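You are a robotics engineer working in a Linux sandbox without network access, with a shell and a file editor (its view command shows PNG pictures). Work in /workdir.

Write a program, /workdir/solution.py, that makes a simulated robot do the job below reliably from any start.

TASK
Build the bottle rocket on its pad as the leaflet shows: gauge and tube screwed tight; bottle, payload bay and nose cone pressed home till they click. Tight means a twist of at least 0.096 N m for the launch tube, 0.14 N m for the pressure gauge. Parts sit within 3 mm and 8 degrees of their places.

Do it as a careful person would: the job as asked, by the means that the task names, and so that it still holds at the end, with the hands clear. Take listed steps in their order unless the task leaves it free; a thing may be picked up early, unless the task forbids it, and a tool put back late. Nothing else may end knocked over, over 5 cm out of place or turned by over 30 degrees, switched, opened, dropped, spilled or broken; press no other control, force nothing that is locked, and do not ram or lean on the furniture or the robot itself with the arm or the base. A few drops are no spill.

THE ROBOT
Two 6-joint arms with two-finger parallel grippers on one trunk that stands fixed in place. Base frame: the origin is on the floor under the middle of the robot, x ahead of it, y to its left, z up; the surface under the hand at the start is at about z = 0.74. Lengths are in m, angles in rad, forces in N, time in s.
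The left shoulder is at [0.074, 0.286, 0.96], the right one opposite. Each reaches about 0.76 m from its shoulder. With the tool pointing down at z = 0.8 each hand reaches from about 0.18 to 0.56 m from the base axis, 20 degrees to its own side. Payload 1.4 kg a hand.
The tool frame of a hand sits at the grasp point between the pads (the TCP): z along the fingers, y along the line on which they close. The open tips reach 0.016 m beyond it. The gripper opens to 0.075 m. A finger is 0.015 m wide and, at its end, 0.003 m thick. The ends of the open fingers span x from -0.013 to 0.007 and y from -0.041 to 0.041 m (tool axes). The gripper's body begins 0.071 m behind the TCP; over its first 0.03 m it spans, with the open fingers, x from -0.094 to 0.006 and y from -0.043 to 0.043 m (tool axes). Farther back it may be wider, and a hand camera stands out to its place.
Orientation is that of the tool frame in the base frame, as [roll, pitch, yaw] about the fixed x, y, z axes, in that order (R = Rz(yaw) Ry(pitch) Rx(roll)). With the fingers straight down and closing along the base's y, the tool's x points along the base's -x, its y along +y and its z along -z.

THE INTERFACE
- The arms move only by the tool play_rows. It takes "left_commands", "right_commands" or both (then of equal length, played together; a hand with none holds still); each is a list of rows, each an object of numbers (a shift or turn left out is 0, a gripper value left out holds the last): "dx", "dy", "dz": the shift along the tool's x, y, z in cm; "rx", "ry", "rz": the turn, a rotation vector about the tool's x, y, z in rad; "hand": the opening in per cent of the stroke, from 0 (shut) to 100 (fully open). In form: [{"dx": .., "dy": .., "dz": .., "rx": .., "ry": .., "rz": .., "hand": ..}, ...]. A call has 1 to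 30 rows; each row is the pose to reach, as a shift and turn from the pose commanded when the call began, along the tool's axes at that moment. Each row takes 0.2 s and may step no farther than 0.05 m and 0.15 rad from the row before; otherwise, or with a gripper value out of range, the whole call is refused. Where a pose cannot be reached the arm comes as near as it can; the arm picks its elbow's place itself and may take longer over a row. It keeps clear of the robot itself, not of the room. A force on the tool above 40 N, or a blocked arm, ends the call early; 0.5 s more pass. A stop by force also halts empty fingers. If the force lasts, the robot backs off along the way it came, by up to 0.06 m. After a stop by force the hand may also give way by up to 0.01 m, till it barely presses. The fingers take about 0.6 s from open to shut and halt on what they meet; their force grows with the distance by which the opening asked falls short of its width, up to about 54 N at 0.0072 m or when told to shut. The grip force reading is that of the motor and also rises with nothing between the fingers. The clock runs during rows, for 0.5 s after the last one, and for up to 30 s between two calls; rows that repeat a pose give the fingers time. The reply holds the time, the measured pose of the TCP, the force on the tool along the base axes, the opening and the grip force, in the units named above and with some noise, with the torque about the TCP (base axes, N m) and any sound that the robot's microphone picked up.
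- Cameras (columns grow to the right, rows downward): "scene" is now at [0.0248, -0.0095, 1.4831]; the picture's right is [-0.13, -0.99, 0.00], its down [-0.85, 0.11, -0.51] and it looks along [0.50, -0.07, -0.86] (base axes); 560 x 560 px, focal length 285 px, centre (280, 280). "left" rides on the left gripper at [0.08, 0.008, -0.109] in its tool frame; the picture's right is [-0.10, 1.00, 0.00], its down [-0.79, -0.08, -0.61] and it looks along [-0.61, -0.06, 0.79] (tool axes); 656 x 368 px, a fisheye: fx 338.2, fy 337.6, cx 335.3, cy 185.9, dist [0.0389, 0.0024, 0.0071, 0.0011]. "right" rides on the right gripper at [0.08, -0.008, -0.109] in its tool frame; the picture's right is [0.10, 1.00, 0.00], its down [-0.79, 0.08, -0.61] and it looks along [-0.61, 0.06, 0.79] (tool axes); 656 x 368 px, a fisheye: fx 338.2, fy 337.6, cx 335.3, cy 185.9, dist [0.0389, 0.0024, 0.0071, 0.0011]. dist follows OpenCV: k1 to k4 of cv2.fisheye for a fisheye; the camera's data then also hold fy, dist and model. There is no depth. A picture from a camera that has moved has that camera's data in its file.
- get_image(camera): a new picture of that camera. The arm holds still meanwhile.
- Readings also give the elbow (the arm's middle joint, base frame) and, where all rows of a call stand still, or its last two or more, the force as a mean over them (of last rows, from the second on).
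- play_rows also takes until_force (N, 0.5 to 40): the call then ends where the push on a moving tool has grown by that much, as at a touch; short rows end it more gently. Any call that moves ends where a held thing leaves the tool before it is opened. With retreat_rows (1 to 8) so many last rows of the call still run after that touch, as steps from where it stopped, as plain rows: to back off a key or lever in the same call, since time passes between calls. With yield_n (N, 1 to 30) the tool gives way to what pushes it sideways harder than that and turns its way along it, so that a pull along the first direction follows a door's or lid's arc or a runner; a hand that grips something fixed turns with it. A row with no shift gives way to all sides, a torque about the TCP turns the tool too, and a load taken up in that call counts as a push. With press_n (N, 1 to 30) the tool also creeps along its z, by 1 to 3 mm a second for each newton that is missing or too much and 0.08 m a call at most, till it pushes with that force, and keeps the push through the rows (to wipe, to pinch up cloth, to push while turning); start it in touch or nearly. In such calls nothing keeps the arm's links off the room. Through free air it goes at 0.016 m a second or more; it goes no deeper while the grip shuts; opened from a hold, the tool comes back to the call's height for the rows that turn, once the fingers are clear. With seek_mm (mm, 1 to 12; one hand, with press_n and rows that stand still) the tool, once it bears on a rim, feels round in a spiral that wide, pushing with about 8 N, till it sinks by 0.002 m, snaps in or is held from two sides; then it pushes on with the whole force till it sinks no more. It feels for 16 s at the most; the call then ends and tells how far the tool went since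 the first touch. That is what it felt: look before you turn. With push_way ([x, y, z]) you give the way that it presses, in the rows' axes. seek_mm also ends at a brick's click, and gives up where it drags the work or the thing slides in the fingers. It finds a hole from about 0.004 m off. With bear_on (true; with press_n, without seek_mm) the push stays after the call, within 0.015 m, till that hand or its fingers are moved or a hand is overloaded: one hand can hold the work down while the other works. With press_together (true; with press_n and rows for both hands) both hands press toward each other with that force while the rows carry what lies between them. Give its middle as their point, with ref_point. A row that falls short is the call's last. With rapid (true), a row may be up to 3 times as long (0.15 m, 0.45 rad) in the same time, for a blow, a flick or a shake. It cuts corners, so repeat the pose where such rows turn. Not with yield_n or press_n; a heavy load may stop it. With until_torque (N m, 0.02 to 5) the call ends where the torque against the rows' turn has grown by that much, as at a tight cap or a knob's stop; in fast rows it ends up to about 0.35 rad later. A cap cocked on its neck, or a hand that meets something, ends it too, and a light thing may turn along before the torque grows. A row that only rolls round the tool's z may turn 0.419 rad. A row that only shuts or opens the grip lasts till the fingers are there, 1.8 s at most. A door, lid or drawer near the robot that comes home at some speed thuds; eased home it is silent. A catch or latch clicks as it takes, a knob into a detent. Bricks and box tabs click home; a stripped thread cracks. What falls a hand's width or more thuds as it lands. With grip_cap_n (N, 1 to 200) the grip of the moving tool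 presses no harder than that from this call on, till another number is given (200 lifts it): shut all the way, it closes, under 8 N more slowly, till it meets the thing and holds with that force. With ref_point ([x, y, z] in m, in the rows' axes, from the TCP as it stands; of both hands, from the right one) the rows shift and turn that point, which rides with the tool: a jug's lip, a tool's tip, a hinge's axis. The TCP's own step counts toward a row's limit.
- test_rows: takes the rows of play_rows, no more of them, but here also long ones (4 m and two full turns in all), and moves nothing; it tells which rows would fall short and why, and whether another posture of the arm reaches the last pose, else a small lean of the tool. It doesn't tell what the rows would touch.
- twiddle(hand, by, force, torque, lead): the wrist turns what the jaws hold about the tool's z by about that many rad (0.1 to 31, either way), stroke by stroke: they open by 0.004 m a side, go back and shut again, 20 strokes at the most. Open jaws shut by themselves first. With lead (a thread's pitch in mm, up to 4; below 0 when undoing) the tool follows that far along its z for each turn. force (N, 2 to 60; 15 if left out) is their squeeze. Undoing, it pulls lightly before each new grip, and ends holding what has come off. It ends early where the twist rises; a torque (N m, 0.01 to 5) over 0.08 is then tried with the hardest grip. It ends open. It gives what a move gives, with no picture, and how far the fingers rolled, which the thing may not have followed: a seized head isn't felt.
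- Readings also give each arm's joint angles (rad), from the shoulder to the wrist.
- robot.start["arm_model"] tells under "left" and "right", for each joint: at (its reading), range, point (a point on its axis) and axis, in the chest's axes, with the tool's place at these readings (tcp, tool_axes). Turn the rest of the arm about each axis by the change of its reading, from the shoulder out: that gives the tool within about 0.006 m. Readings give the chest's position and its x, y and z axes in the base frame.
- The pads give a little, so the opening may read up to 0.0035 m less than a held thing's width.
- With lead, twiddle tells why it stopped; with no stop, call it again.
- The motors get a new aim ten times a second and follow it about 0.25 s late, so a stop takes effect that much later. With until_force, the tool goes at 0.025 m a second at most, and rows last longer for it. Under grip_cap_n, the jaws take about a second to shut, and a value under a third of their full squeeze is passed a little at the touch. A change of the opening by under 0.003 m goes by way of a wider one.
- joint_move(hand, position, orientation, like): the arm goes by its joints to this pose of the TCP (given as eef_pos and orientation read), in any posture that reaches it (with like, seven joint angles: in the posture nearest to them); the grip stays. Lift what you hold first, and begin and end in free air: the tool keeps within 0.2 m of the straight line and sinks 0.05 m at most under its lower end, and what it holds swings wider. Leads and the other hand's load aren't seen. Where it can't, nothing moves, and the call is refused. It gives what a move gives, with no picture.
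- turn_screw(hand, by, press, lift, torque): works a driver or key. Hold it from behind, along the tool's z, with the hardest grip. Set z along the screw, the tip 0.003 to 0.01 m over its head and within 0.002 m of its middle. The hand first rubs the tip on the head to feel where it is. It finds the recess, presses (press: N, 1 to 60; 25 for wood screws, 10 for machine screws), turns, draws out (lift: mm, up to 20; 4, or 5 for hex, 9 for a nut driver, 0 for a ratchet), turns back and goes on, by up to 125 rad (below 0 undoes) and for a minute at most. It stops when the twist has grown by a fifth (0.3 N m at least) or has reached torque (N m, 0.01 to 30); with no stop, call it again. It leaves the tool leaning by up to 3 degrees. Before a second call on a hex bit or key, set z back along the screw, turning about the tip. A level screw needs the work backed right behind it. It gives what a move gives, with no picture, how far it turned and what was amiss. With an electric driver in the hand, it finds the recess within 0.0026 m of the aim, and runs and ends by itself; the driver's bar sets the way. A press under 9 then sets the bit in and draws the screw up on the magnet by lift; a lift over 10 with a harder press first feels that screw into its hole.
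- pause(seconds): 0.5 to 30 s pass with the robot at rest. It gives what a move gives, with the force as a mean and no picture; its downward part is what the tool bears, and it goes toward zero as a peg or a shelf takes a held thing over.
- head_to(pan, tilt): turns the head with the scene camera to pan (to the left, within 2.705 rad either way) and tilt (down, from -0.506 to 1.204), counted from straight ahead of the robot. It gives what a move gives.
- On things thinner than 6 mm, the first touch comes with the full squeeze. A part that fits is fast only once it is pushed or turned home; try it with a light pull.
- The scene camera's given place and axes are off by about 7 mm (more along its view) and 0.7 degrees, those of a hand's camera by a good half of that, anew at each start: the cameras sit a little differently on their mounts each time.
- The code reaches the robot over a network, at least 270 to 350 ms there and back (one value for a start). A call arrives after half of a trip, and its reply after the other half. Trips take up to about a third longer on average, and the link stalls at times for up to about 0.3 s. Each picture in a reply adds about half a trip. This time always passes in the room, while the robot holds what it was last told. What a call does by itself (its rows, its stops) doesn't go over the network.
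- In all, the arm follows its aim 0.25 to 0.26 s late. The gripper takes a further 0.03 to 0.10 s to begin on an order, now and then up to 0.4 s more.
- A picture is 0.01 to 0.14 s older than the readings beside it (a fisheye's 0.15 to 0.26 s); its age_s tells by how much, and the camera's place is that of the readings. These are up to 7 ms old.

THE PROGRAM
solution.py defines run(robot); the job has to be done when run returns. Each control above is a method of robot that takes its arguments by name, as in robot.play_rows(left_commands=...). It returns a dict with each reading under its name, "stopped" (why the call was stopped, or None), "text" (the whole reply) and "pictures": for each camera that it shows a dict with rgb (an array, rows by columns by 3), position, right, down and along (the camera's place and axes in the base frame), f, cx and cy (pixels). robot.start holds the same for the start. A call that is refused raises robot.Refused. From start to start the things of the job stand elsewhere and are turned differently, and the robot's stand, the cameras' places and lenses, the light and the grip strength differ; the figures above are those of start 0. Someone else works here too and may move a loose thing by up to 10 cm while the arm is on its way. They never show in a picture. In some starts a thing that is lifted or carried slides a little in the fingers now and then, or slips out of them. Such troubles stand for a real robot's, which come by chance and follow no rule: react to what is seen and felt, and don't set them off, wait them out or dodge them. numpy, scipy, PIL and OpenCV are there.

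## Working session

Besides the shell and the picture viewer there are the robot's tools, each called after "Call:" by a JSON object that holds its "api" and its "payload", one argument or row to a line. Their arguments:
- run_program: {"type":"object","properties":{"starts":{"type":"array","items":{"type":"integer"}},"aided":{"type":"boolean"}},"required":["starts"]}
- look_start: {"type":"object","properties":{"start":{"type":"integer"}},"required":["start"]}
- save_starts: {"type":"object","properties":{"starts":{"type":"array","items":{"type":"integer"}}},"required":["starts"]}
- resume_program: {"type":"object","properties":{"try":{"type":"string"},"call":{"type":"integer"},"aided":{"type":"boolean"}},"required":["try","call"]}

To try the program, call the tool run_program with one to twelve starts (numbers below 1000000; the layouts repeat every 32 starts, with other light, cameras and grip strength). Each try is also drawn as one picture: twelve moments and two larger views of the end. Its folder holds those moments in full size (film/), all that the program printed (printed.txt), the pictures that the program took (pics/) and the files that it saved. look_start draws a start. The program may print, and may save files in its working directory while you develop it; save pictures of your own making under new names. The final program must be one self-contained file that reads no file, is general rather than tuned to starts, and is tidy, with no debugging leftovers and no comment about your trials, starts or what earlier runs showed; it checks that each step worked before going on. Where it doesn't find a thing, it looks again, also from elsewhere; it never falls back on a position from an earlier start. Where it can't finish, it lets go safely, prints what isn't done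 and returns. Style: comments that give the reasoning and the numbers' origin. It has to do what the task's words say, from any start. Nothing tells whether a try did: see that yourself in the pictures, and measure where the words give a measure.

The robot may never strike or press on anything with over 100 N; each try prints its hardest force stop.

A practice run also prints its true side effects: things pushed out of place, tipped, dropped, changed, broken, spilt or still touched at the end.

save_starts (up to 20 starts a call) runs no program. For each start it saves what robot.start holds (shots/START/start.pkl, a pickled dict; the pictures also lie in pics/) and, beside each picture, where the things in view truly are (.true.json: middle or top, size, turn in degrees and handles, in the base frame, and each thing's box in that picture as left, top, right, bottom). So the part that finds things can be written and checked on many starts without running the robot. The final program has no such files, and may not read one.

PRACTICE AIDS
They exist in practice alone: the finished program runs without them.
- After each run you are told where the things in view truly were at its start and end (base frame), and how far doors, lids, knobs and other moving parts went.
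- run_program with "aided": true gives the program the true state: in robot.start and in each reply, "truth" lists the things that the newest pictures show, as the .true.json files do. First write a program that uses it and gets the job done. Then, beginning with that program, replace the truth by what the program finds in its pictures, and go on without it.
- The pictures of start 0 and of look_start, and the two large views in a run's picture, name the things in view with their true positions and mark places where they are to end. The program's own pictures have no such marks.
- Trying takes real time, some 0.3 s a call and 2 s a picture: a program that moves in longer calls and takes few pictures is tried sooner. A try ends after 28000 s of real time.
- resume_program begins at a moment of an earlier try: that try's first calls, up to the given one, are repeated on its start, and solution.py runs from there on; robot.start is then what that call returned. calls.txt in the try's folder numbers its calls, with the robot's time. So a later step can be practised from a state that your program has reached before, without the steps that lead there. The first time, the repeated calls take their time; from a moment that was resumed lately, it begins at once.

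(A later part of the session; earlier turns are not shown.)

```bash
cd /workdir && cat src/j_plan.py
```

```text
# ---------------------------------------------------------------------------
# Choosing grips, and routes for a thing that one grip can't take all the way
# ---------------------------------------------------------------------------

@dataclass
class Grip:
    pose: np.ndarray    # the tool in the thing's frame
    point: np.ndarray   # the middle between the pads, in the thing's frame
    width: float        # the opening that is read when the thing is held
    opening: float      # the opening with which the fingers pass over it
    back: float         # how far the tool draws back along its z to be clear of it
    cost: float


# Where each kind is best held, in mm: the point's x and height, the way that the tool leans
# (degrees), how far toward the fingertips the point lies from the TCP, the least height of the tips
# (they stay over the table and over the rim of what the part sinks into), the part's width there,
# and the lean that suits best.
HOLDS = dict(
    gauge=[(0, 22, 0, 5, 9, 40, 10)],
    tube=[(0, 80, 0, 3, 60, 20, 10)],
    seal=[(0, 4, 0, 12, 0.5, 33, 10)],
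    collar=[(0, 40, 0, 3, 20, 48, 15)],
    can=[(0, 52, 45, 4, 30, 61, 20)],
    fin=[(30, 42, 180, 3, 20, 4, 20), (35, 37, 180, 3, 20, 4, -10), (27, 40, 0, 3, 20, 4, -40)],
    bottle=[(0, 115, 0, 3, 80, 52, 30)],
    bay=[(0, 14, 0, 5, 3, 60, 15)],
    ballast=[(0, 13.5, 0, 12.5, 10.3, 43, 10)],
    chute=[(0, 22, 0, 5, 9, 27, 15)],
    nose=[(0, 36, 0, 8, 12, 59, 20)])
# Other places by which a part can be held if it has fallen or is hard to get at: the point's x and
# height, the axes of a tool that would come straight down there, and the width.
ODD_HOLDS = dict(
    gauge=[(0, z, DOWN, width) for z, width in ((17, 40), (25, 40), (6, 23))],
    tube=[(0, z, DOWN, 20) for z in (25, 47, 75)],
    seal=[(0, z, DOWN, 33) for z in (3, 5)],
    collar=[(0, z, DOWN, 48) for z in (12, 26, 41)],
    can=[(0, z, rot_z(45 * DEG) @ DOWN, 61) for z in (9, 31, 55)],
    fin=[(22, 30, DOWN, 4), (42, 18, DOWN, 4), (27.5, 8, rot_z(TURN / 4) @ DOWN, 55),
         (27.5, 16, rot_z(TURN / 4) @ DOWN, 55), (6, 32, rot_x(TURN / 4), 64)],
    bottle=[(0, z, DOWN, 52) for z in (72, 95, 120)],
    bay=[(0, z, DOWN, width) for z, width in ((6, 60), (19, 60), (29, 52))],
    ballast=[(0, z, DOWN, 43) for z in (4, 9, 14)],
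    chute=[(0, z, DOWN, 27) for z in (8, 17, 26)],
    nose=[(0, z, DOWN, 59) for z in (10, 26, 42)])
# The squeeze in N: gentle for what is hollow or soft, hard for the thin tube that has to be screwed.
SQUEEZE = dict(gauge=20, tube=45, seal=4, collar=10, can=15, fin=20, bottle=12, bay=20, ballast=20,
               chute=10, nose=15)


def tried_grip(kind, pose, point, width, spare, cost):
    """A list with that grip, if the hand then touches the thing with its pads alone."""
    shape = SHAPES[kind]
    balls = placed(pose, hand_balls((width + 3) * MM))
    back = np.clip(0.028 - carry(inv(pose), shape.corners)[:, 2].min(), 0.04, 0.085)
    # The pads give by about 1 mm; the bottle and the seal give a little themselves.
    read = width - dict(bottle=3, seal=2.7, fin=0.4, tube=2).get(kind, 0.8)
    grip = Grip(pose, point, read * MM, min((width + spare) * MM, STROKE), back, cost)
    return [grip] if (shape.distance(balls[:, :3]) - balls[:, 3]).min() > 0 else []


@functools.cache
def good_grips(kind):
    grips = []
    tips = np.array([(x, 0, FINGER[0, 0]) for x in FINGER[0, 1:3]]) * MM
    for (x, z, facing, depth, lowest, width, best), tilt in itertools.product(HOLDS[kind], range(-40, 71, 10)):
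        # A shallow grip is taken nearer to the corner of the tips that hangs lowest.
        within = np.array([4 * math.sin(tilt * DEG) * (depth > 10), 0, depth]) * MM
        point = np.array([x, 0, z]) * MM
        pose = frame(point, pointing(facing * DEG, tilt * DEG)) @ frame(-within)
        pose[2, 3] += max(0, lowest * MM - carry(pose, tips)[:, 2].min())
        grips += tried_grip(kind, pose, point, width, 16, min(0.5 * ((tilt - best) / 40) ** 2, 1.5))
    return grips


@functools.cache
def odd_grips(kind):
    """Grips from all sides, out to the very tips; a round part holds even a little short of its middle."""
    grips = []
    for (x, z, axes, width), tilt in itertools.product(ODD_HOLDS[kind], range(-175, 181, 5)):
        pads = [(0, 4, 0), (0, 9, 0.3), (0, 12.5, 0.8), (4, 13, 1.2), (-3.5, 13, 1.2)]
        if kind != 'fin' and 30 < tilt < 70:
            pads += [(aside, 15 + 0.08 * width, 3) for aside in (-4, 0)]
        point = np.array([x, 0, z]) * MM
        off_centre = norm(point - SHAPES[kind].centre) / 0.04
        for aside, depth, cost in pads * (tilt % 15 == 0 or 40 < tilt < 60):
            pose = frame(point, axes @ rot_y(tilt * DEG)) @ frame([-aside * MM, 0, -depth * MM])
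            grips += tried_grip(kind, pose, point, width, 9, 1.5 + cost + off_centre)
    return grips


def likenesses(kind):
    """The turns about its own axis that make no difference to a thing."""
    return np.arange(0, TURN, dict(fin=TURN, can=TURN / 4).get(kind, SPIN_STEP))


def spun(T, angle):
    return T @ frame(R=rot_z(angle))


SPIN_STEP = 10 * DEG
LIFT = 0.03         # takes any part out of its holder


@dataclass
class Fit:
    """How a part goes onto its base. Heights are those of its foot over its seat, in m."""
    mouth: float        # where the close fit begins
    clear: float        # where it is above everything
    play: float         # how far off it may be at the mouth and still go in
    rests: float = 0    # where the hand leaves off lowering it
    push: float = 3     # the force, in N, with which it is pressed down there
    snaps: bool = False


SET_DOWN, INTO_RACK = Fit(0.011, 0.004, 0.004, push=1), Fit(0.009, 0.009, 0.0015, push=1)
HOVER = 0.018


@dataclass
class Station:
    """A pose in which a thing is taken or left, and what that costs with each arm and grip."""
    pose: np.ndarray
    cost: np.ndarray    # by arm and grip
    spin: np.ndarray    # by arm and grip: the best turn of the thing about its own axis
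    base: Thing = None  # what it rests on there
    fit: Fit = None
    giver: Arm = None   # for a station in the air: the arm that hands the thing to the other
    turn: float = 0     # how far the base has to be turned first


class Router:
    """Plans how one thing gets from where it is to where it belongs."""

    def __init__(self, world, thing, held_by=None, odd=False):
        """held_by is the grip in which the thing is now. With odd, odd grips may be used to take it."""
        self.world, self.thing, self.in_hand = world, thing, bool(held_by)
        extra = []
        if held_by:
            extra = [dataclasses.replace(held_by, pose=inv(thing.local), cost=0)]
        elif odd:
            self.grips = odd_grips(thing.kind)
            costs = self.source().cost + [grip.cost for grip in self.grips]
            best = {}       # for each arm and each way of the tool
            for arm, i in zip(*np.unravel_index(np.argsort(costs, None)[:np.isfinite(costs).sum()], costs.shape)):
                best.setdefault((arm, *self.grips[i].pose[:3, 1:3].ravel().round(2)), i)
            extra = [self.grips[i] for i in set(best.values())]
        self.grips = good_grips(thing.kind) + extra

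    def costs(self, poses, rise):
        """What it costs each arm to hold the thing at some poses with each grip, to draw back from
        there, and to lift it. The cost grows from 0 as a joint nears its end or the hand an obstacle."""
        grips = self.grips
        tools = poses[..., None, :, :] @ np.array([grip.pose for grip in grips])
        back = tools @ frame([[0, 0, -grip.back] for grip in grips])
        gaps = np.broadcast_to([grip.opening for grip in grips], tools.shape[:-2])
        costs = np.full((2, *gaps.shape), np.inf)
        for arm, cost in zip(self.world.arms, costs):
            space = Space(self.world, arm, [self.thing], other_arm=False)
            q = arm.solve(np.array([tools, back, shifted(tools, rise * UP)]))
            # Near a straight elbow, a few mm more of reach take a great deal of its range.
            margin = np.minimum(slack(q), 0.5 * (q[..., 2] - 0.45)).min(0)
            able = (margin > 0.02) & (tools[..., 2, 2] < 0.5)
            if able.any():
                q = q[:, able]
                room = np.min([space.clearance(k, gaps[able], grazing=True) for k in q], 0)
                cost[able] = (np.where(room > 0.001, (np.maximum(0.012 - room, 0) / 0.007) ** 2, np.inf)
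                              + (np.maximum(0.3 - margin[able], 0) / 0.2) ** 2
                              + 0.3 * (q[0, :, 4] - TURN / 4) ** 2 + 0.08 * q[0, :, 5] ** 2)
        # After a setback the costs are shaken up, so that the same thing is not tried over and over.
        setbacks = self.world.setbacks
        return costs + max(setbacks - 1, 0) * np.random.default_rng(setbacks).random(costs.shape)

    def station(self, pose, base=None, fit=SET_DOWN, spins=None, to_turn=False):
        """With to_turn, the hand should be able to go on clockwise from there."""
        spins = likenesses(self.thing.kind) if spins is None else spins
        costs = self.costs(spun(pose, spins), max(LIFT, fit.clear + HOVER))
        if to_turn:
            easy = costs < costs.min((0, 1, 2)) + 3
            run = np.cumprod([np.roll(easy, k, 1) for k in range(1, 16)], 0).sum(0) * SPIN_STEP
            costs += 1.5 / (run + 0.3)
        return Station(pose, costs.min(1), spins[costs.argmin(1)], base, fit)

    def source(self):
        pose = self.thing.pose()
        if self.in_hand:
            cost = np.full((2, len(self.grips)), np.inf)
            cost[self.world.arms.index(self.thing.parent), -1] = 0
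            return Station(pose, cost, cost)
        return self.station(pose)

    def spots(self):
        """Some free places on the table, well within the area in which things have stood."""
        world, thing = self.world, self.thing
        hull = ConvexHull(np.array(world.footprint)).equations
        points = grid(np.subtract(*AREA), (np.array(AREA[1]) / 0.01).astype(int), 0.02).reshape(-1, 2)
        points = points[(points @ hull[:, :2].T + hull[:, 2]).max(1) < 0]
        points = np.c_[points, np.full(len(points), TABLE)]
        solids = Space(world, world.arms[0], [thing]).solids
        room = np.min([shape.distance(carry(T, points + z * UP))
                       for T, shape in solids for z in (0.01, 0.06)], 0)
        spots = []
        for i in np.argsort(-np.minimum(room, 0.09) + 0.02 * points[:, 0]):
            if room[i] > thing.shape.high[0] + 0.02 and all(norm(points[i] - p) > 0.055 for p in spots):
                spots.append(points[i])
        return spots[:24]

    def relays(self):
        """Ever more places where the thing might be set down for a new grip."""
        world, kind = self.world, self.thing.kind
        yield []
        if kind == 'fin':
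            rack = world.parts['rack']
            taken = [fin.place() for fin in world.fins if fin.known() and fin.parent not in world.arms]
            yield [self.station(T, rack, INTO_RACK) for T in rack.pose() @ np.array(RACK_SLOTS)
                   if all(norm(T[:3, 3] - p) > 0.02 for p in taken)]
        spots, step = self.spots(), dict(fin=45, can=30).get(kind, 360)
        spins = likenesses(kind)[::1 if step < 360 else 2]
        yield [self.station(frame(p, rot_z(yaw * DEG)), spins=spins)
               for p in spots for yaw in range(0, 90 if kind == 'can' else 360, step)]
        arms = np.arange(2)[:, None] + np.zeros(len(self.grips))
        yield [Station(None, np.where(arms == i, HANDOVER_COST, np.inf), arms * 0, giver=arm)
               for i, arm in enumerate(world.arms)]

    def route(self, goals):
        """The first leg of the cheapest route to one of some stations."""
        stations = [self.source(), *goals]
        for more in self.relays():
            stations += more
            leg = self.first_leg(stations, len(goals))
            if leg.cost < 2 * LEG_COST + 1.5:
                return leg
        while leg.end and leg.end.giver:
            leg.meeting = self.meeting(leg.arm, leg.grip, leg.then)
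            if leg.meeting:
                break
            leg.end.cost[self.world.arms.index(leg.arm), [grip is leg.grip for grip in self.grips]] = np.inf
            leg = self.first_leg(stations, len(goals))
        return leg

    def first_leg(self, stations, goals):
        """Of the cheapest route from the first station to one of the next so many."""
        price = np.array([grip.cost / 2 for grip in self.grips])
        only_good = np.where(np.arange(len(price)) < len(good_grips(self.thing.kind)), 0, np.inf)
        arrive = np.float32([station.cost + price for station in stations])
        leave = np.float32([np.where(self.world.arms[0] is s.giver, [[np.inf], [0]], [[0], [np.inf]]) + price
                            if s.giver else s.cost + price for s in stations])
        leave[1:] += only_good
        legs = np.array([(arrive + cost).min((1, 2)) for cost in leave]) + LEG_COST
        legs[1:1 + goals] = np.inf
        total, before = dijkstra(np.where(legs < np.inf, legs, 0), indices=0, return_predecessors=True)
        stops = [1 + total[1:1 + goals].argmin()]
        if total[stops[0]] == np.inf:
            return Leg(np.inf)
        while before[stops[0]]:
            stops.insert(0, before[stops[0]])
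        at = np.unravel_index((leave[0] + arrive[stops[0]]).argmin(), leave[0].shape)
        end, then, goal = (stations[stop] for stop in (stops[0], stops[:2][-1], stops[-1]))
        return Leg(total[stops[-1]], self.world.arms[at[0]], self.grips[at[1]], stations[0].spin[at],
                   end, end.spin[at], then, goal)

    def meeting(self, giver, held_by, then):
        """How an arm can hand the thing to the other, for the way on to a station: the pose of the
        giver's tool, and the taker's grip with its turn about the thing's axis. None if it can't."""
        taker = self.world.arms[self.world.arms[0] is giver]
        theirs = placed(held_by.pose, hand_balls(np.array([held_by.width, held_by.opening])))
        theirs = np.vstack([*theirs, theirs[1] - [*held_by.pose[:3, 2] * 0.02, 0]])
        takes = []
        for grip, onward in zip(good_grips(self.thing.kind), then.cost[self.world.arms.index(taker)]):
            for spin in likenesses(self.thing.kind)[::3 if self.thing.kind != 'can' else 1] if onward < np.inf else ():
                pose = spun(np.eye(4), spin) @ grip.pose
                own = np.vstack([placed(pose @ frame([0, 0, -back]), hand_balls(gap))
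                                 for back, gap in ((0, grip.width), (0, grip.opening), (0.02, grip.opening))])
                room = room_between(own, theirs)
                if room > 0.002:
                    takes.append((grip, spin, inv(held_by.pose) @ pose,
                                  grip.cost + onward + (max(0.012 - room, 0) / 0.007) ** 2))
        if not takes:
            return None
        tools = np.array([frame(place, pointing(-giver.side * yaw * DEG, tilt * DEG) @ rot_z(roll * DEG))
                          for place in MEETING_PLACES for yaw in (20, 45, 70, 95) for tilt in (15, 40, 65, 90)
                          for roll in range(-120, 121, 30)])
        q = giver.solve(tools)
        tools, q = tools[slack(q) > 0.15], q[slack(q) > 0.15]
        meets = tools[:, None] @ np.array([take[2] for take in takes])
        r = taker.solve(np.array([meets, meets @ frame([0, 0, -0.08])]))
        margin = np.minimum(slack(r).min(0), slack(q)[:, None])
        costs = (np.where(margin > 0.1, (np.maximum(0.5 - margin, 0) / 0.3) ** 2, np.inf)
                 + [take[3] for take in takes] + 5 * tools[:, None, 2, 3])
        spaces = [Space(self.world, arm, [self.thing], other_arm=False) for arm in (giver, taker)]
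        for i, j in zip(*np.unravel_index(np.argsort(costs, None)[:min(np.isfinite(costs).sum(), 300)], costs.shape)):
            links = link_balls(giver.chain(q[i])[0]), link_balls(taker.chain(r[0, i, j])[0])
            hands = placed(tools[i], BODY_BALLS), placed(meets[i, j], BODY_BALLS)
            if min(spaces[0].clearance(q[i:i + 1], STROKE).min(), spaces[1].clearance(r[:, i, j], STROKE).min(),
                   room_between(np.vstack([links[0], hands[0]]), links[1]),
                   room_between(links[0], hands[1])) > 0.02:
                return tools[i], *takes[j][:2]
        return None

    def swing(self, angle):
        """How best to take hold of the thing to turn it about its axis: the arm, the grip, the turn
        of the thing at which to begin, and how much of angle is done in one stroke."""
        thing, step = self.thing, math.copysign(SPIN_STEP, angle)
        around = np.arange(0, TURN, SPIN_STEP)
        costs = self.costs(spun(thing.pose(), around), 0)
        starts = np.rint(likenesses(thing.kind) / SPIN_STEP).astype(int)
        count = min(math.ceil(angle / step), 18)
        ahead = costs[:, (starts + np.arange(count + 1)[:, None] * int(np.sign(angle))) % len(around)]
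        # What rides on the thing turns with the hand, so it need only be missed at the start.
        riders = self.world.group(thing)[1:]
        for (i, start), (j, grip) in itertools.product(enumerate(starts), enumerate(self.grips * bool(riders))):
            balls = placed(spun(thing.pose(), around[start]) @ grip.pose, hand_balls(grip.opening))
            room = min((r.shape.distance(carry(inv(r.pose()), balls[:, :3])) - balls[:, 3]).min() for r in riders)
            ahead[:, :, i, j] += np.inf if room < 0.001 else (max(0.008 - room, 0) / 0.005) ** 2
        done = np.minimum(np.arange(1, count + 1) * SPIN_STEP, abs(angle))
        worst = np.maximum.accumulate(ahead, 1)[:, 1:]
        total = worst + [grip.cost for grip in self.grips] + (1.5 * min(abs(angle), 3) / done)[:, None, None]
        a, n, i, j = np.unravel_index(total.argmin(), total.shape)
        if total[a, n, i, j] == np.inf:
            raise Trouble(f'no way to turn the {thing.kind}')
        return self.world.arms[a], self.grips[j], around[starts[i]], math.copysign(done[n], angle)


@dataclass
class Leg:
    cost: float             # of the whole route
    arm: Arm = None
    grip: Grip = None
    taken_at: float = 0     # the turn about the thing's own axis with which the grip is taken
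    end: Station = None
    left_at: float = 0      # the same where it is left
    then: Station = None    # the station after that
    goal: Station = None
    meeting: tuple = None   # if the leg ends in the air: see Router.meeting()


LEG_COST, HANDOVER_COST = 2.5, 1.5
MEETING_PLACES = [(x, y, z) for x in (0.33, 0.42) for y in (-0.1, 0.1) for z in (0.93, 1.06)]
```

```bash
cd /workdir && for s in 2 8; do echo "--- $s"; awk '/=== seal/{f=1} f' runs/029_start$s/log.txt | head -70 | cut -c1-220; done
```

```text
--- 2
[245] === seal
[245] leg 3.1 left tilt 30 goal
[247] look l | seal 0.90 e[ 0.3 -0.  -0.3] t0/0
[252] look l | seal 0.91 e[ 0.3 -0.  -0.3] t0/0
[254] gap 30.2
[256] look l | seal 0.78 e[ 0.6  0.1 -0.1] t0/0
[256] leg 2.9 left tilt 30 goal
[258] look l | seal 0.58 e[ 0.6 -0.3  1.1] t0/0 | tube 0.82 e[ 1.2 -0.9 -0.1] t0/0
[260] helper worth 2.3 far 0.25
[262] look l | seal 0.60 e[-0.6  0.2  2.2] t0/0 | tube 0.77 e[ 1.1 -0.9 -0.1] t0/0
[263] look r | seal 0.74 e[ 1.  -0.8  1.1] t0/0 | tube 0.51 e[ 1.1 -0.9 -0.1] t0/0
[266] look l | seal 0.62 e[ 1.1 -1.1  0.7] t0/1 | tube 0.84 e[ 1.1 -1.  -0. ] t0/0
[267] look r | seal 0.80 e[ 0.4 -0.2  0.7] t0/1 | tube 0.52 e[ 1.1 -0.9 -0. ] t0/0
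[270] aligned seal in 4 aside [0. 0. 0.] miss [-0.3 -0. ] turn [ 0.1 -0.1  0.1] h 81.1
[271]   to 72.0 h 75.6 off [ 3.3 -1.2 -0.  -0.4 -0.5 -0.1] F [0.2 0.  3.5] 
[272]   to 63.0 h 72.2 off [ 4.7 -2.3 -0.1 -0.8 -1.3 -0. ] F [-0.9  0.7  4.3] 
[273]   press h 71.7 off [ 4.5 -1.5 -0.1 -0.5 -0.7 -0.1] F [ 0.  -0.1  2.6] 
[274]   >> stopped in row 4 (left hand): the held thing left the tool; the commanded pose is now the measured one
[274] TROUBLE the left arm was stopped: stopped in row 4 (left hand): the held thing left the tool; the commanded pose is now the measured one
[276] look l | seal -0.54 e[ 2.1 -1.  86.5] t0/0
[277] look r | seal nan e[ 2.2 -1.  86.5] t0/0
[277] === seal
[279] look l | seal -0.53 e[ 2.3  0.8 96.5] t1/0
[280] look r | seal nan e[ 2.3  0.8 96.5] t1/0
[280] TROUBLE the seal does not show between the fingers
[281] === seal
[288] look l | bay LOST -0.19
[313] === aside can
[313] leg 3.3 left tilt 10 goal
[316] look l | can 0.95 e[-0.3 -0.8  0.5] t0/0
[321] look l | can 0.95 e[-0.3 -0.8  0.5] t0/0
[323] gap 63.0
[325] look l | can 0.96 e[-0.2 -0.6  1.2] t1/0
[325] leg 3.0 left tilt 10 goal
[327] look l | can 0.97 e[ 0.7 -0.5 -0.1] t0/1
[330]   to 4.0 h 4.2 off [-0.4  0.  -0.  -0.2 -0.1 -0. ] F [ 0.3 -0.6  0.5] 
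[331]   to -2.0 h -0.8 off [-0.2  0.3 -0.  -0.2 -0.1  0. ] F [ 0.5 -0.7  2.7] 
[332]   press h -0.5 off [-0.5 -0.5 -0.  -0.1  0.   0. ] F [0.4 0.3 0.8] 
[336] look l | can 0.98 e[ 0.4 -1.2  0.5] t0/0
[336] leg 4.0 left tilt 30 goal
[338] look l | seal 0.25 e[-217.6   56.3  -42.3] t0/0
[342] look l | seal 0.20 e[-217.6   56.3  -42.3] t0/0
[342] TROUBLE the seal is not where it was
[342] === seal
[371] leg 5.1 right tilt 30 goal
[373] look r | seal 0.28 e[-217.4 -401.   -42.3] t0/0
[378] look r | seal 0.24 e[-217.2 -401.   -42.3] t0/0
[380] gap 30.0
[382] look r | seal 0.25 e[-219.3 -400.6   -8.1] t0/0
[382] leg 4.3 right tilt 31 goal
[384] look r | seal -0.40 e[ -1.3  -0.9 104.4] t1/0 | tube 0.48 e[ 1.4 -1.6  0. ] t0/0
[384] TROUBLE the seal does not show between the fingers
[385] === seal
[416] leg 7.0 right tilt 30 goal
[418] look r | seal 0.26 e[-217.2 -397.5  -42.3] t0/0
[423] look r | seal 0.23 e[-216.9 -397.6  -42.3] t0/0
[425] gap 30.0
[427] look r | seal 0.28 e[-219.8 -396.5   -8.4] t1/0
[427] leg 4.2 right tilt 30 goal
[429] look r | seal -0.40 e[ -2.7  -2.3 101.8] t0/0 | tube 0.51 e[ 1.4 -1.7  0. ] t0/0
[429] TROUBLE the seal does not show between the fingers
[430] === seal
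[461] leg 5.4 right tilt 30 goal
[463] look r | seal 0.28 e[-218.1 -402.4  -42.3] t0/0
[468] look r | seal 0.24 e[-218.1 -402.3  -42.3] t0/0
[471] gap 30.0
[473] look r | seal 0.23 e[-219.2 -401.1   -8.1] t0/0
[473] leg 7.1 right tilt 30 goal
[475] look r | seal -0.44 e[ -1.1  -1.  103.5] t0/0 | tube 0.55 e[ 1.3 -1.7  0. ] t0/0
[475] TROUBLE the seal does not show between the fingers
--- 8
[243] === seal
[243] leg 3.0 right tilt 40 goal
[245] look r | seal 0.79 e[-4.3  1.2 -0.3] t0/0
[254] look r | seal 0.66 e[-4.3  1.2 -0.3] t0/0
[258] gap 30.0
[260] look r | seal 0.80 e[-4.1  1.1  0.4] t1/1
[260] leg 2.7 right tilt 40 goal
[262] look r | seal 0.56 e[-3.7  0.4  1.1] t0/0 | tube 0.40 e[-3.   0.1 -0. ] t0/0
[264] helper worth 2.3 far 0.25
[266] look l | seal 0.74 e[-3.5  0.3  1.4] t1/0 | tube 0.33 e[-3.1 -0.   0.1] t0/0
[267] look r | seal 0.46 e[-3.4  0.2  1.5] t1/0 | tube 0.39 e[-3.1 -0.1  0. ] t0/0
[270] look l | seal 0.76 e[-3.5  1.8  1.1] t0/0 | tube 0.33 e[-3.1 -0.1  0. ] t0/0
[271] look r | seal 0.59 e[-2.8  0.8  1. ] t0/0 | tube 0.34 e[-3.  -0.2  0.1] t0/0
[277] aligned seal in 7 aside [0. 0. 0.] miss [-0.1 -1.1] turn [-0.   0.1 -0.1] h 80.3
[278]   to 72.0 h 76.5 off [ 2.5  0.5 -0.   0.3 -0.4 -0.1] F [-0.4 -0.3  2.6] 
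[279]   to 63.0 h 71.8 off [ 4.6  2.6 -0.1  0.8 -1.1 -0.1] F [-0.8 -0.5  2.7] 
[280]   press h 70.7 off [ 3.2  2.3 -0.1  0.6 -0.8 -0. ] F [0.1 0.8 1.3] 
[283] look l | seal 0.57 e[-1.8  0.1  3.5] t0/16 | tube 0.25 e[-2.9 -0.1  0. ] t0/0
[284] look r | seal 0.26 e[-1.3  1.6 -2.5] t3/16 | tube 0.30 e[-2.9 -0.2  0. ] t0/0
[287] look l | seal 0.46 e[-4.6  1.3 -1.9] t0/19 | tube 0.30 e[-2.9 -0.1 -0. ] t0/0
[288] look r | seal 0.22 e[-3.8  0.2 -2.1] t1/19 | tube 0.43 e[-2.9 -0.1 -0. ] t0/0
[292] aligned seal in 5 aside [0. 0. 0.] miss [ 0.1 -0.1] turn [-0.  -0.1 -0. ] h 81.2
[293]   to 72.0 h 72.3 off [ 1.   1.4 -0.   0.2 -0.3  0. ] F [ 0.6 -0.2  1.9] 
[294]   to 63.0 h 70.3 off [ 1.6  2.  -0.1  0.4 -0.8  0. ] F [-1.3 -1.8  4.5] 
[295]   press h 70.0 off [ 1.3  1.5 -0.   0.3 -0.7  0. ] F [-1.8 -1.5  2. ] 
[296]   >> stopped in row 4 (right hand): the held thing left the tool; the commanded pose is now the measured one
[296] TROUBLE the right arm was stopped: stopped in row 4 (right hand): the held thing left the tool; the commanded pose is now the measured one
[298] look l | seal nan e[-3.2  1.8 87.8] t0/0
[299] look r | seal -0.44 e[-2.9  1.5 88.3] t0/0
[299] === seal
[301] look l | seal 0.11 e[-5.5  1.3 94.7] t1/0
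[302] look r | seal -0.45 e[-5.6  1.3 94.7] t1/0
[302] leg 2.5 right tilt 37 goal
[305] look r | seal -0.43 e[-5.4  1.4 95.8] t1/0 | tube 0.49 e[-2.9 -0.  -0. ] t0/0
[305] TROUBLE the seal does not show between the fingers
[306] === seal
[338] leg 3.4 right tilt 20 goal
[341] look r | seal 0.28 e[-242.6 -527.4  -42.3] t0/0
[345] look r | seal 0.24 e[-242.6 -527.4  -42.3] t0/0
[347] gap 29.5
[349] look r | seal 0.24 e[-243.8 -524.9  -11.2] t1/0
[349] leg 3.2 right tilt 20 goal
[352] look r | seal -0.12 e[ -2.4   1.4 101.8] t1/0 | tube 0.23 e[-2.9 -0.1 -0. ] t0/0
[354] helper worth 1.5 far 0.25
[356] look l | seal nan e[-3.1  1.  87.2] t0/0 | tube 0.43 e[-2.9 -0.1 -0. ] t0/0
[357] look r | seal -0.16 e[-3.2  0.7 87.1] t0/0 | tube 0.48 e[-2.9 -0.1  0. ] t0/0
[357] TROUBLE the seal does not show between the fingers
[358] === seal
[391] leg 5.5 right tilt 30 goal
[394] look r | seal 0.29 e[-229.5 -208.7  -42.3] t0/0
[400] look r | seal 0.29 e[-229.4 -208.7  -42.3] t0/0
[402] gap 30.7
[404] look r | seal 0.28 e[-229.9 -208.4   -8.3] t0/0
[404] leg 3.2 right tilt 30 goal
[406] look r | seal -0.25 e[-3.3 -0.8 99.8] t0/0 | tube 0.42 e[-2.8 -0.1 -0. ] t0/0
[406] TROUBLE the seal does not show between the fingers
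[407] === seal
[439] leg 3.8 right tilt 30 goal
[442] look r | seal 0.39 e[-261.6 -568.6  -42.3] t0/0
[442] TROUBLE the seal has moved
[442] === seal
[442] leg 3.4 right tilt 30 goal
[444] look r | seal 0.27 e[-261.7 -568.7  -42.3] t0/0
[448] look r | seal 0.22 e[-261.8 -568.7  -42.3] t0/0
[450] gap 29.8
[452] look r | seal 0.20 e[-262.  -568.8   -8.5] t0/0
[452] leg 2.9 right tilt 30 goal
[454] look r | seal -0.36 e[ -1.3  -0.2 102.1] t0/0 | tube 0.53 e[-2.7 -0.1 -0. ] t0/0
[454] TROUBLE the seal does not show between the fingers
[455] === seal
```

```bash
cd /workdir && cat src/f_view.py | sed -n 1,240p
```

```text
# ---------------------------------------------------------------------------
# Pictures: colours, templates and edges
# ---------------------------------------------------------------------------

# A pixel is described by log(red / green), log(blue / green) and log brightness, each less the
# table's, which takes out the light and the camera's colour cast. Each row is one shade of a
# colour: the mean of these three, their standard deviations, and their correlations.
#SHADES


def shade_weights():
    """Each shade's log likelihood, as weights on the products of a pixel's three figures."""
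    rows = []
    for _, *figures in SHADES:
        mean, sigma, (ab, ac, bc) = np.reshape(figures, (3, 3))
        C = np.array([[1, ab, ac], [ab, 1, bc], [ac, bc, 1]]) * np.outer(sigma, sigma)
        M = np.c_[np.eye(3), -mean]
        Q = -0.5 * M.T @ np.linalg.inv(C) @ M
        Q[3, 3] -= 0.5 * math.log(np.linalg.det(C))
        rows.append((Q * (2 - np.eye(4)))[np.triu_indices(4)])
    return np.float32(rows)


def cast(bodies, eye, rays):
    """For each ray: the depth, the number of the body, the face and the colour that it meets."""
    depth = np.full(len(rays), 9.0)
    who, face, colour = np.full(len(rays), -1), np.zeros(len(rays), int), np.zeros(len(rays), int)
    for i, (shape, T, _) in enumerate(bodies):
        hit, d, f = shape.cast((eye - T[:3, 3]) @ T[:3, :3], rays, T[:3, :3])
        nearer = d < depth[hit]
        hit, f = hit[nearer], f[nearer]
        depth[hit], who[hit], face[hit], colour[hit] = d[nearer], i, f, shape.paint[f]
    return depth, who, face, colour


def grid(low, counts, step):
    u, v = np.meshgrid(*(low[k] + step * np.arange(counts[k]) for k in (0, 1)))
    return np.stack([u, v], -1)


class View:
    """One picture, with its lens and the likeness of each pixel to each colour."""

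    WEIGHTS = shade_weights()

    def __init__(self, picture, camera, posture):
        self.camera, self.posture = camera, posture
        self.rgb = cv2.GaussianBlur(np.float32(picture['rgb']), (0, 0), 0.7)
        self.size = np.array(self.rgb.shape[1::-1])
        self.f = np.array([picture['f'], picture.get('fy', picture['f'])])
        self.centre = np.array([picture['cx'], picture['cy']])
        self.bulge = np.r_[1, picture['dist']] if 'dist' in picture else None
        self.likeness = self.brightness = None

    def project(self, X):
        T = self.camera.pose()
        X = (X - T[:3, 3]) @ T[:3, :3]
        r = norm(X[..., :2]) + 1e-12
        a = np.minimum(np.arctan2(r, X[..., 2]), 1.45)
        out = np.tan(a) if self.bulge is None else a * np.polyval(self.bulge[::-1], a * a)
        return X[..., :2] * (out / r)[..., None] * self.f + self.centre

    def rays(self, uv):
        xy = (uv.reshape(-1, 2) - self.centre) / self.f
        r = norm(xy) + 1e-12
        a = np.arctan(r) if self.bulge is None else r
        for _ in range(0 if self.bulge is None else 5):
            a = r / np.polyval(self.bulge[::-1], a * a)
        return np.c_[xy * (np.sin(a) / r)[:, None], np.cos(a)] @ self.camera.pose()[:3, :3].T

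    def cast(self, bodies, uv):
        found = cast(bodies, self.camera.place(), self.rays(uv))
        return [a.reshape(uv.shape[:-1]) for a in found]

    def on_plane(self, uv, z):
        eye, rays = self.camera.place(), self.rays(uv)
        along = (z - eye[2]) / np.minimum(rays[:, 2], -0.02)
        return (eye + rays * along[:, None]).reshape(uv.shape[:-1] + (3,))

    def shows(self, uv, margin=0):
        return ((uv >= margin) & (uv <= self.size - 1 - margin)).all(-1)

    def scale(self, X):
        """Pixels for each metre at X."""
        return self.f[0] / norm(X - self.camera.place())

    def slopes(self, X, ways):
        """How far, in pixels along ways, the points X move for each unit of their twist."""
        moved = self.project(X + 1e-5 * np.r_[np.zeros((1, 3)), np.eye(3)][:, None])
        D = ((moved[1:] - moved[0]) * ways).sum(-1).T / 1e-5
        return np.hstack([D, np.cross(X, D)])

    def figures(self, bodies, last):
        """Each pixel's three figures, and the table's colour that they were counted from."""
        logs = np.log(self.rgb + 8) @ np.float32([[1, 0, 1 / 3], [-1, -1, 1 / 3], [0, 1, 1 / 3]])
        uv = grid((6, 6), self.size // 12, 12)
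        x, y, _ = np.moveaxis(self.on_plane(uv, TABLE), -1, 0)
        bare = logs[uv[..., 1], uv[..., 0]][
            (self.cast(bodies, uv)[1] < 0) & (x > 0.2) & (x < 0.8) & (abs(y) < 0.6)]
        # The table is the commonest greyish blue in sight.
        bare = bare[(norm(bare[:, :2] - [-0.12, 0.1]) < 0.25) & (bare[:, 1] > bare[:, 0] - 0.03)]
        table = np.median(bare, 0) if len(bare) > 40 or last is None and len(bare) else last
        if table is None:
            raise Trouble('the table is not in sight')
        return logs - table, table

    def read_colours(self, bodies, last):
        figures, table = self.figures(bodies, last)
        terms = np.vstack([figures.reshape(-1, 3).T, np.ones((1, self.size.prod()), np.float32)])
        i, j = np.triu_indices(4)
        odds = self.WEIGHTS @ (terms[i] * terms[j])
        # -2 is the log likelihood of a colour that belongs to nothing here.
        best = np.maximum(odds.max(0), -2)
        self.likeness = np.full((len(COLOURS), self.size.prod()), 0.6, np.float16)
        for c, colour in enumerate(COLOURS[:ANY]):
            own = odds[[name == colour for name, *_ in SHADES]].max(0)
            self.likeness[c] = 1 / (1 + ((best - own) / 3) ** 2)
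        self.brightness = math.exp(table[2])
        return table

    def like(self, colour, uv):
        u, v = np.moveaxis(np.clip(np.rint(uv), 0, self.size - 1).astype(int), -1, 0)
        return np.float32(self.likeness[colour, v * self.size[0] + u])

    def match(self, group, others, reach, detail=26):
        """Slide a drawing of some bodies over the picture, by up to reach pixels.

        Returns a score from -1 (not there) over 0 (can't tell) to 1, the share of the drawing
        that is in sight, the best shift, and that shift's covariance."""
        corners = np.vstack([carry(T, shape.corners) for shape, T, _ in group])
        uv = np.clip(self.project(corners), -0.3 * self.size, 1.3 * self.size)
        step = max(1.0, math.sqrt(np.ptp(uv, axis=0).prod()) / detail, reach / 24)
        n = math.ceil(reach / step)
        counts = (np.ptp(uv, axis=0) / step).astype(int) + 8 + 2 * n
        uv = grid(uv.min(0) - (n + 3) * step, counts, step)
        inner = slice(n, counts[1] - n), slice(n, counts[0] - n)
        depth, who, _, colour = self.cast(group, uv[inner])
        behind, _, _, backdrop = self.cast(others, uv)
        drawn = (who >= 0) & (colour != ANY)
        if not drawn.any():
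            return 0, 0, None, None
        clear = self.shows(uv) & (behind > depth.min())
        seen = drawn & (depth < behind[inner] + 0.002)
        share = (seen & clear[inner]).sum() / drawn.sum()
        if seen.sum() < 8:
            return 0, share, None, None
        usual = self.like(backdrop, uv)
        # Beyond the table lies a pale wall, against which white proves nothing.
        wall = (behind > 8) & (abs(self.on_plane(uv, TABLE)[..., :2] - AREA[0]) > np.add(AREA[1], 0.1)).any(-1)
        usual[wall] = np.maximum(usual[wall], self.like(COLOURS.index('white'), uv[wall]))

        def slide(values, mask):
            return cv2.matchTemplate(np.float32(values * clear), np.float32(mask), cv2.TM_CCORR)

        gains = {c: self.like(c, uv) - usual for c in np.unique(colour[seen])}
        gain = sum(slide(values, seen & (colour == c)) for c, values in gains.items())
        count = slide(1, seen)
        # Its colours have to end at its outline.
        near, far = (cv2.dilate(np.uint8(who >= 0), np.ones((k, k))) for k in (3, 7))
        stray = slide(np.max([0 * usual, *gains.values()], 0), far > near) / (slide(1, far > near) + 4)
        scores = gain / np.maximum(count, max(0.5 * seen.sum(), 10)) - 0.8 * stray
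        shifts = grid((-n * step, -n * step), scores.shape[::-1], step).reshape(-1, 2)
        scores = scores.ravel()
        best = scores.argmax()
        weights = np.exp((scores - scores[best]) / 0.03)
        weights /= weights.sum()
        near_best = weights * (norm(shifts - shifts[best]) < 1.5 * step)
        shift = near_best @ shifts / near_best.sum()
        spread = (shifts - shift).T * weights @ (shifts - shift) + np.eye(2) * (1 + 0.7 * step) ** 2
        return scores[best], count.ravel()[best] / drawn.sum(), shift, spread

    def outlines(self, nodes, bodies):
        """For each node, sample the edges that ought to show: points and tangents in its own
        frame, the colours on either side, and which side is the node's (0: both)."""
        eye, drafts = self.camera.place(), []
        for node in nodes:
            T = node.pose()
            edges = node.shape.edges(carry(inv(T), eye))
            apart = max(1.0, 2.5 / (self.scale(T[:3, 3]) * MM), len(edges) / 700)
            edges = edges[np.arange(0, len(edges), apart).astype(int)]
            X, uv, normal, stretch = self.edge_places(T, edges)
            keep = self.shows(uv, 6) & (stretch > 0.35)
            drafts.append((edges[keep], norm(X - eye)[keep],
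                           uv[keep, None] + normal[keep, None] * np.c_[[-2.2, -0.5, 0.5, 2.2]]))
        hits = self.cast(bodies, np.vstack([draft[2] for draft in drafts]))
        ends = np.cumsum([len(draft[0]) for draft in drafts])[:-1]
        samples = {}
        for node, (edges, distance, _), depth, who, face, colour in zip(
                nodes, drafts, *(np.split(a, ends) for a in hits)):
            own = who[:, 1:3] == [owner for _, _, owner in bodies].index(node)
            beyond = depth[:, 1:3] - distance[:, None]
            slop = 1 / self.scale(node.place())
            in_sight = ((beyond > np.where(own, -0.01, -0.002) - 3 * slop).all(1)
                        & (own & (beyond < 0.005 + 3 * slop)).any(1))
            face = 1000 * who + face
            crease = (face[:, 1] != face[:, 2]) | (abs(beyond[:, 0] - beyond[:, 1]) > 0.008)
            alone = (face[:, 0] == face[:, 1]) & (face[:, 2] == face[:, 3])
            contrast = ((colour[:, 1] != colour[:, 2]) & (colour[:, 0] == colour[:, 1])
                        & (colour[:, 2] == colour[:, 3]))
            painted = (own & (colour[:, 1:3] != ANY)).any(1)
            keep = in_sight & painted & (contrast | crease & alone & (node.kind != 'finger'))
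            samples[node] = edges[keep], colour[keep, 1:3], (own[:, 0] * 1.0 - own[:, 1])[keep]
        return samples

    def edge_places(self, T, edges):
        X = carry(T, edges[:, :3])
        uv = self.project(X)
        along = self.project(X + edges[:, 3:] @ T[:3, :3].T * 1e-4) - uv
        return X, uv, unit(along)[:, ::-1] * [1, -1], norm(along) / (1e-4 * self.scale(X))

    def find_edges(self, uv, normal, colours, reach):
        """How far along each normal the edge is found, and how well it shows (0 to 1)."""
        pitch = 0.5 if reach < 4 else 1.0
        n = round(1 / pitch)
        s = np.arange(-reach - 4, reach + 4.01, pitch)
        line = uv[:, None] + s[:, None] * normal[:, None]
        aside = normal[:, None, ::-1] * [1, -1]
        rgb = sum(cv2.remap(self.rgb, np.float32(line + k * aside), None, cv2.INTER_LINEAR,
                            borderMode=cv2.BORDER_REPLICATE) for k in (-1, 0, 1)) / 3
        lead = self.like(colours[:, :1], line) - self.like(colours[:, 1:], line)

        def at(values, pixels):
            """The values that many pixels on from each place within reach."""
            start = round((4 + pixels) * n)
            return values[:, start:start + len(s) - 8 * n]

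        d = pitch
        before, here, after = (norm(at(rgb, k + d) - at(rgb, k - d)) / (2 * d * self.brightness)
                               for k in (-d, 0, d))
        change = sum(at(lead, -k) - at(lead, k) for k in (1, 2, 3)) / 3
        s = s[4 * n:-4 * n]
        contrast = colours[:, :1] != colours[:, 1:]
        quality = here / (here + 0.04) * np.where(contrast, np.clip(0.35 + 0.5 * change, 0.05, 1), 0.6)
        quality *= (here > before) & (here >= after) & (here > 0.015)
        best = np.arange(len(uv)), (quality * np.exp(-(s / reach) ** 2)).argmax(1)
        before, here, after = before[best], here[best], after[best]
        peak = np.clip(0.5 * (before - after) / (before - 2 * here + after - 1e-9), -0.5, 0.5)
        return s[best[1]] + pitch * peak, quality[best]
```

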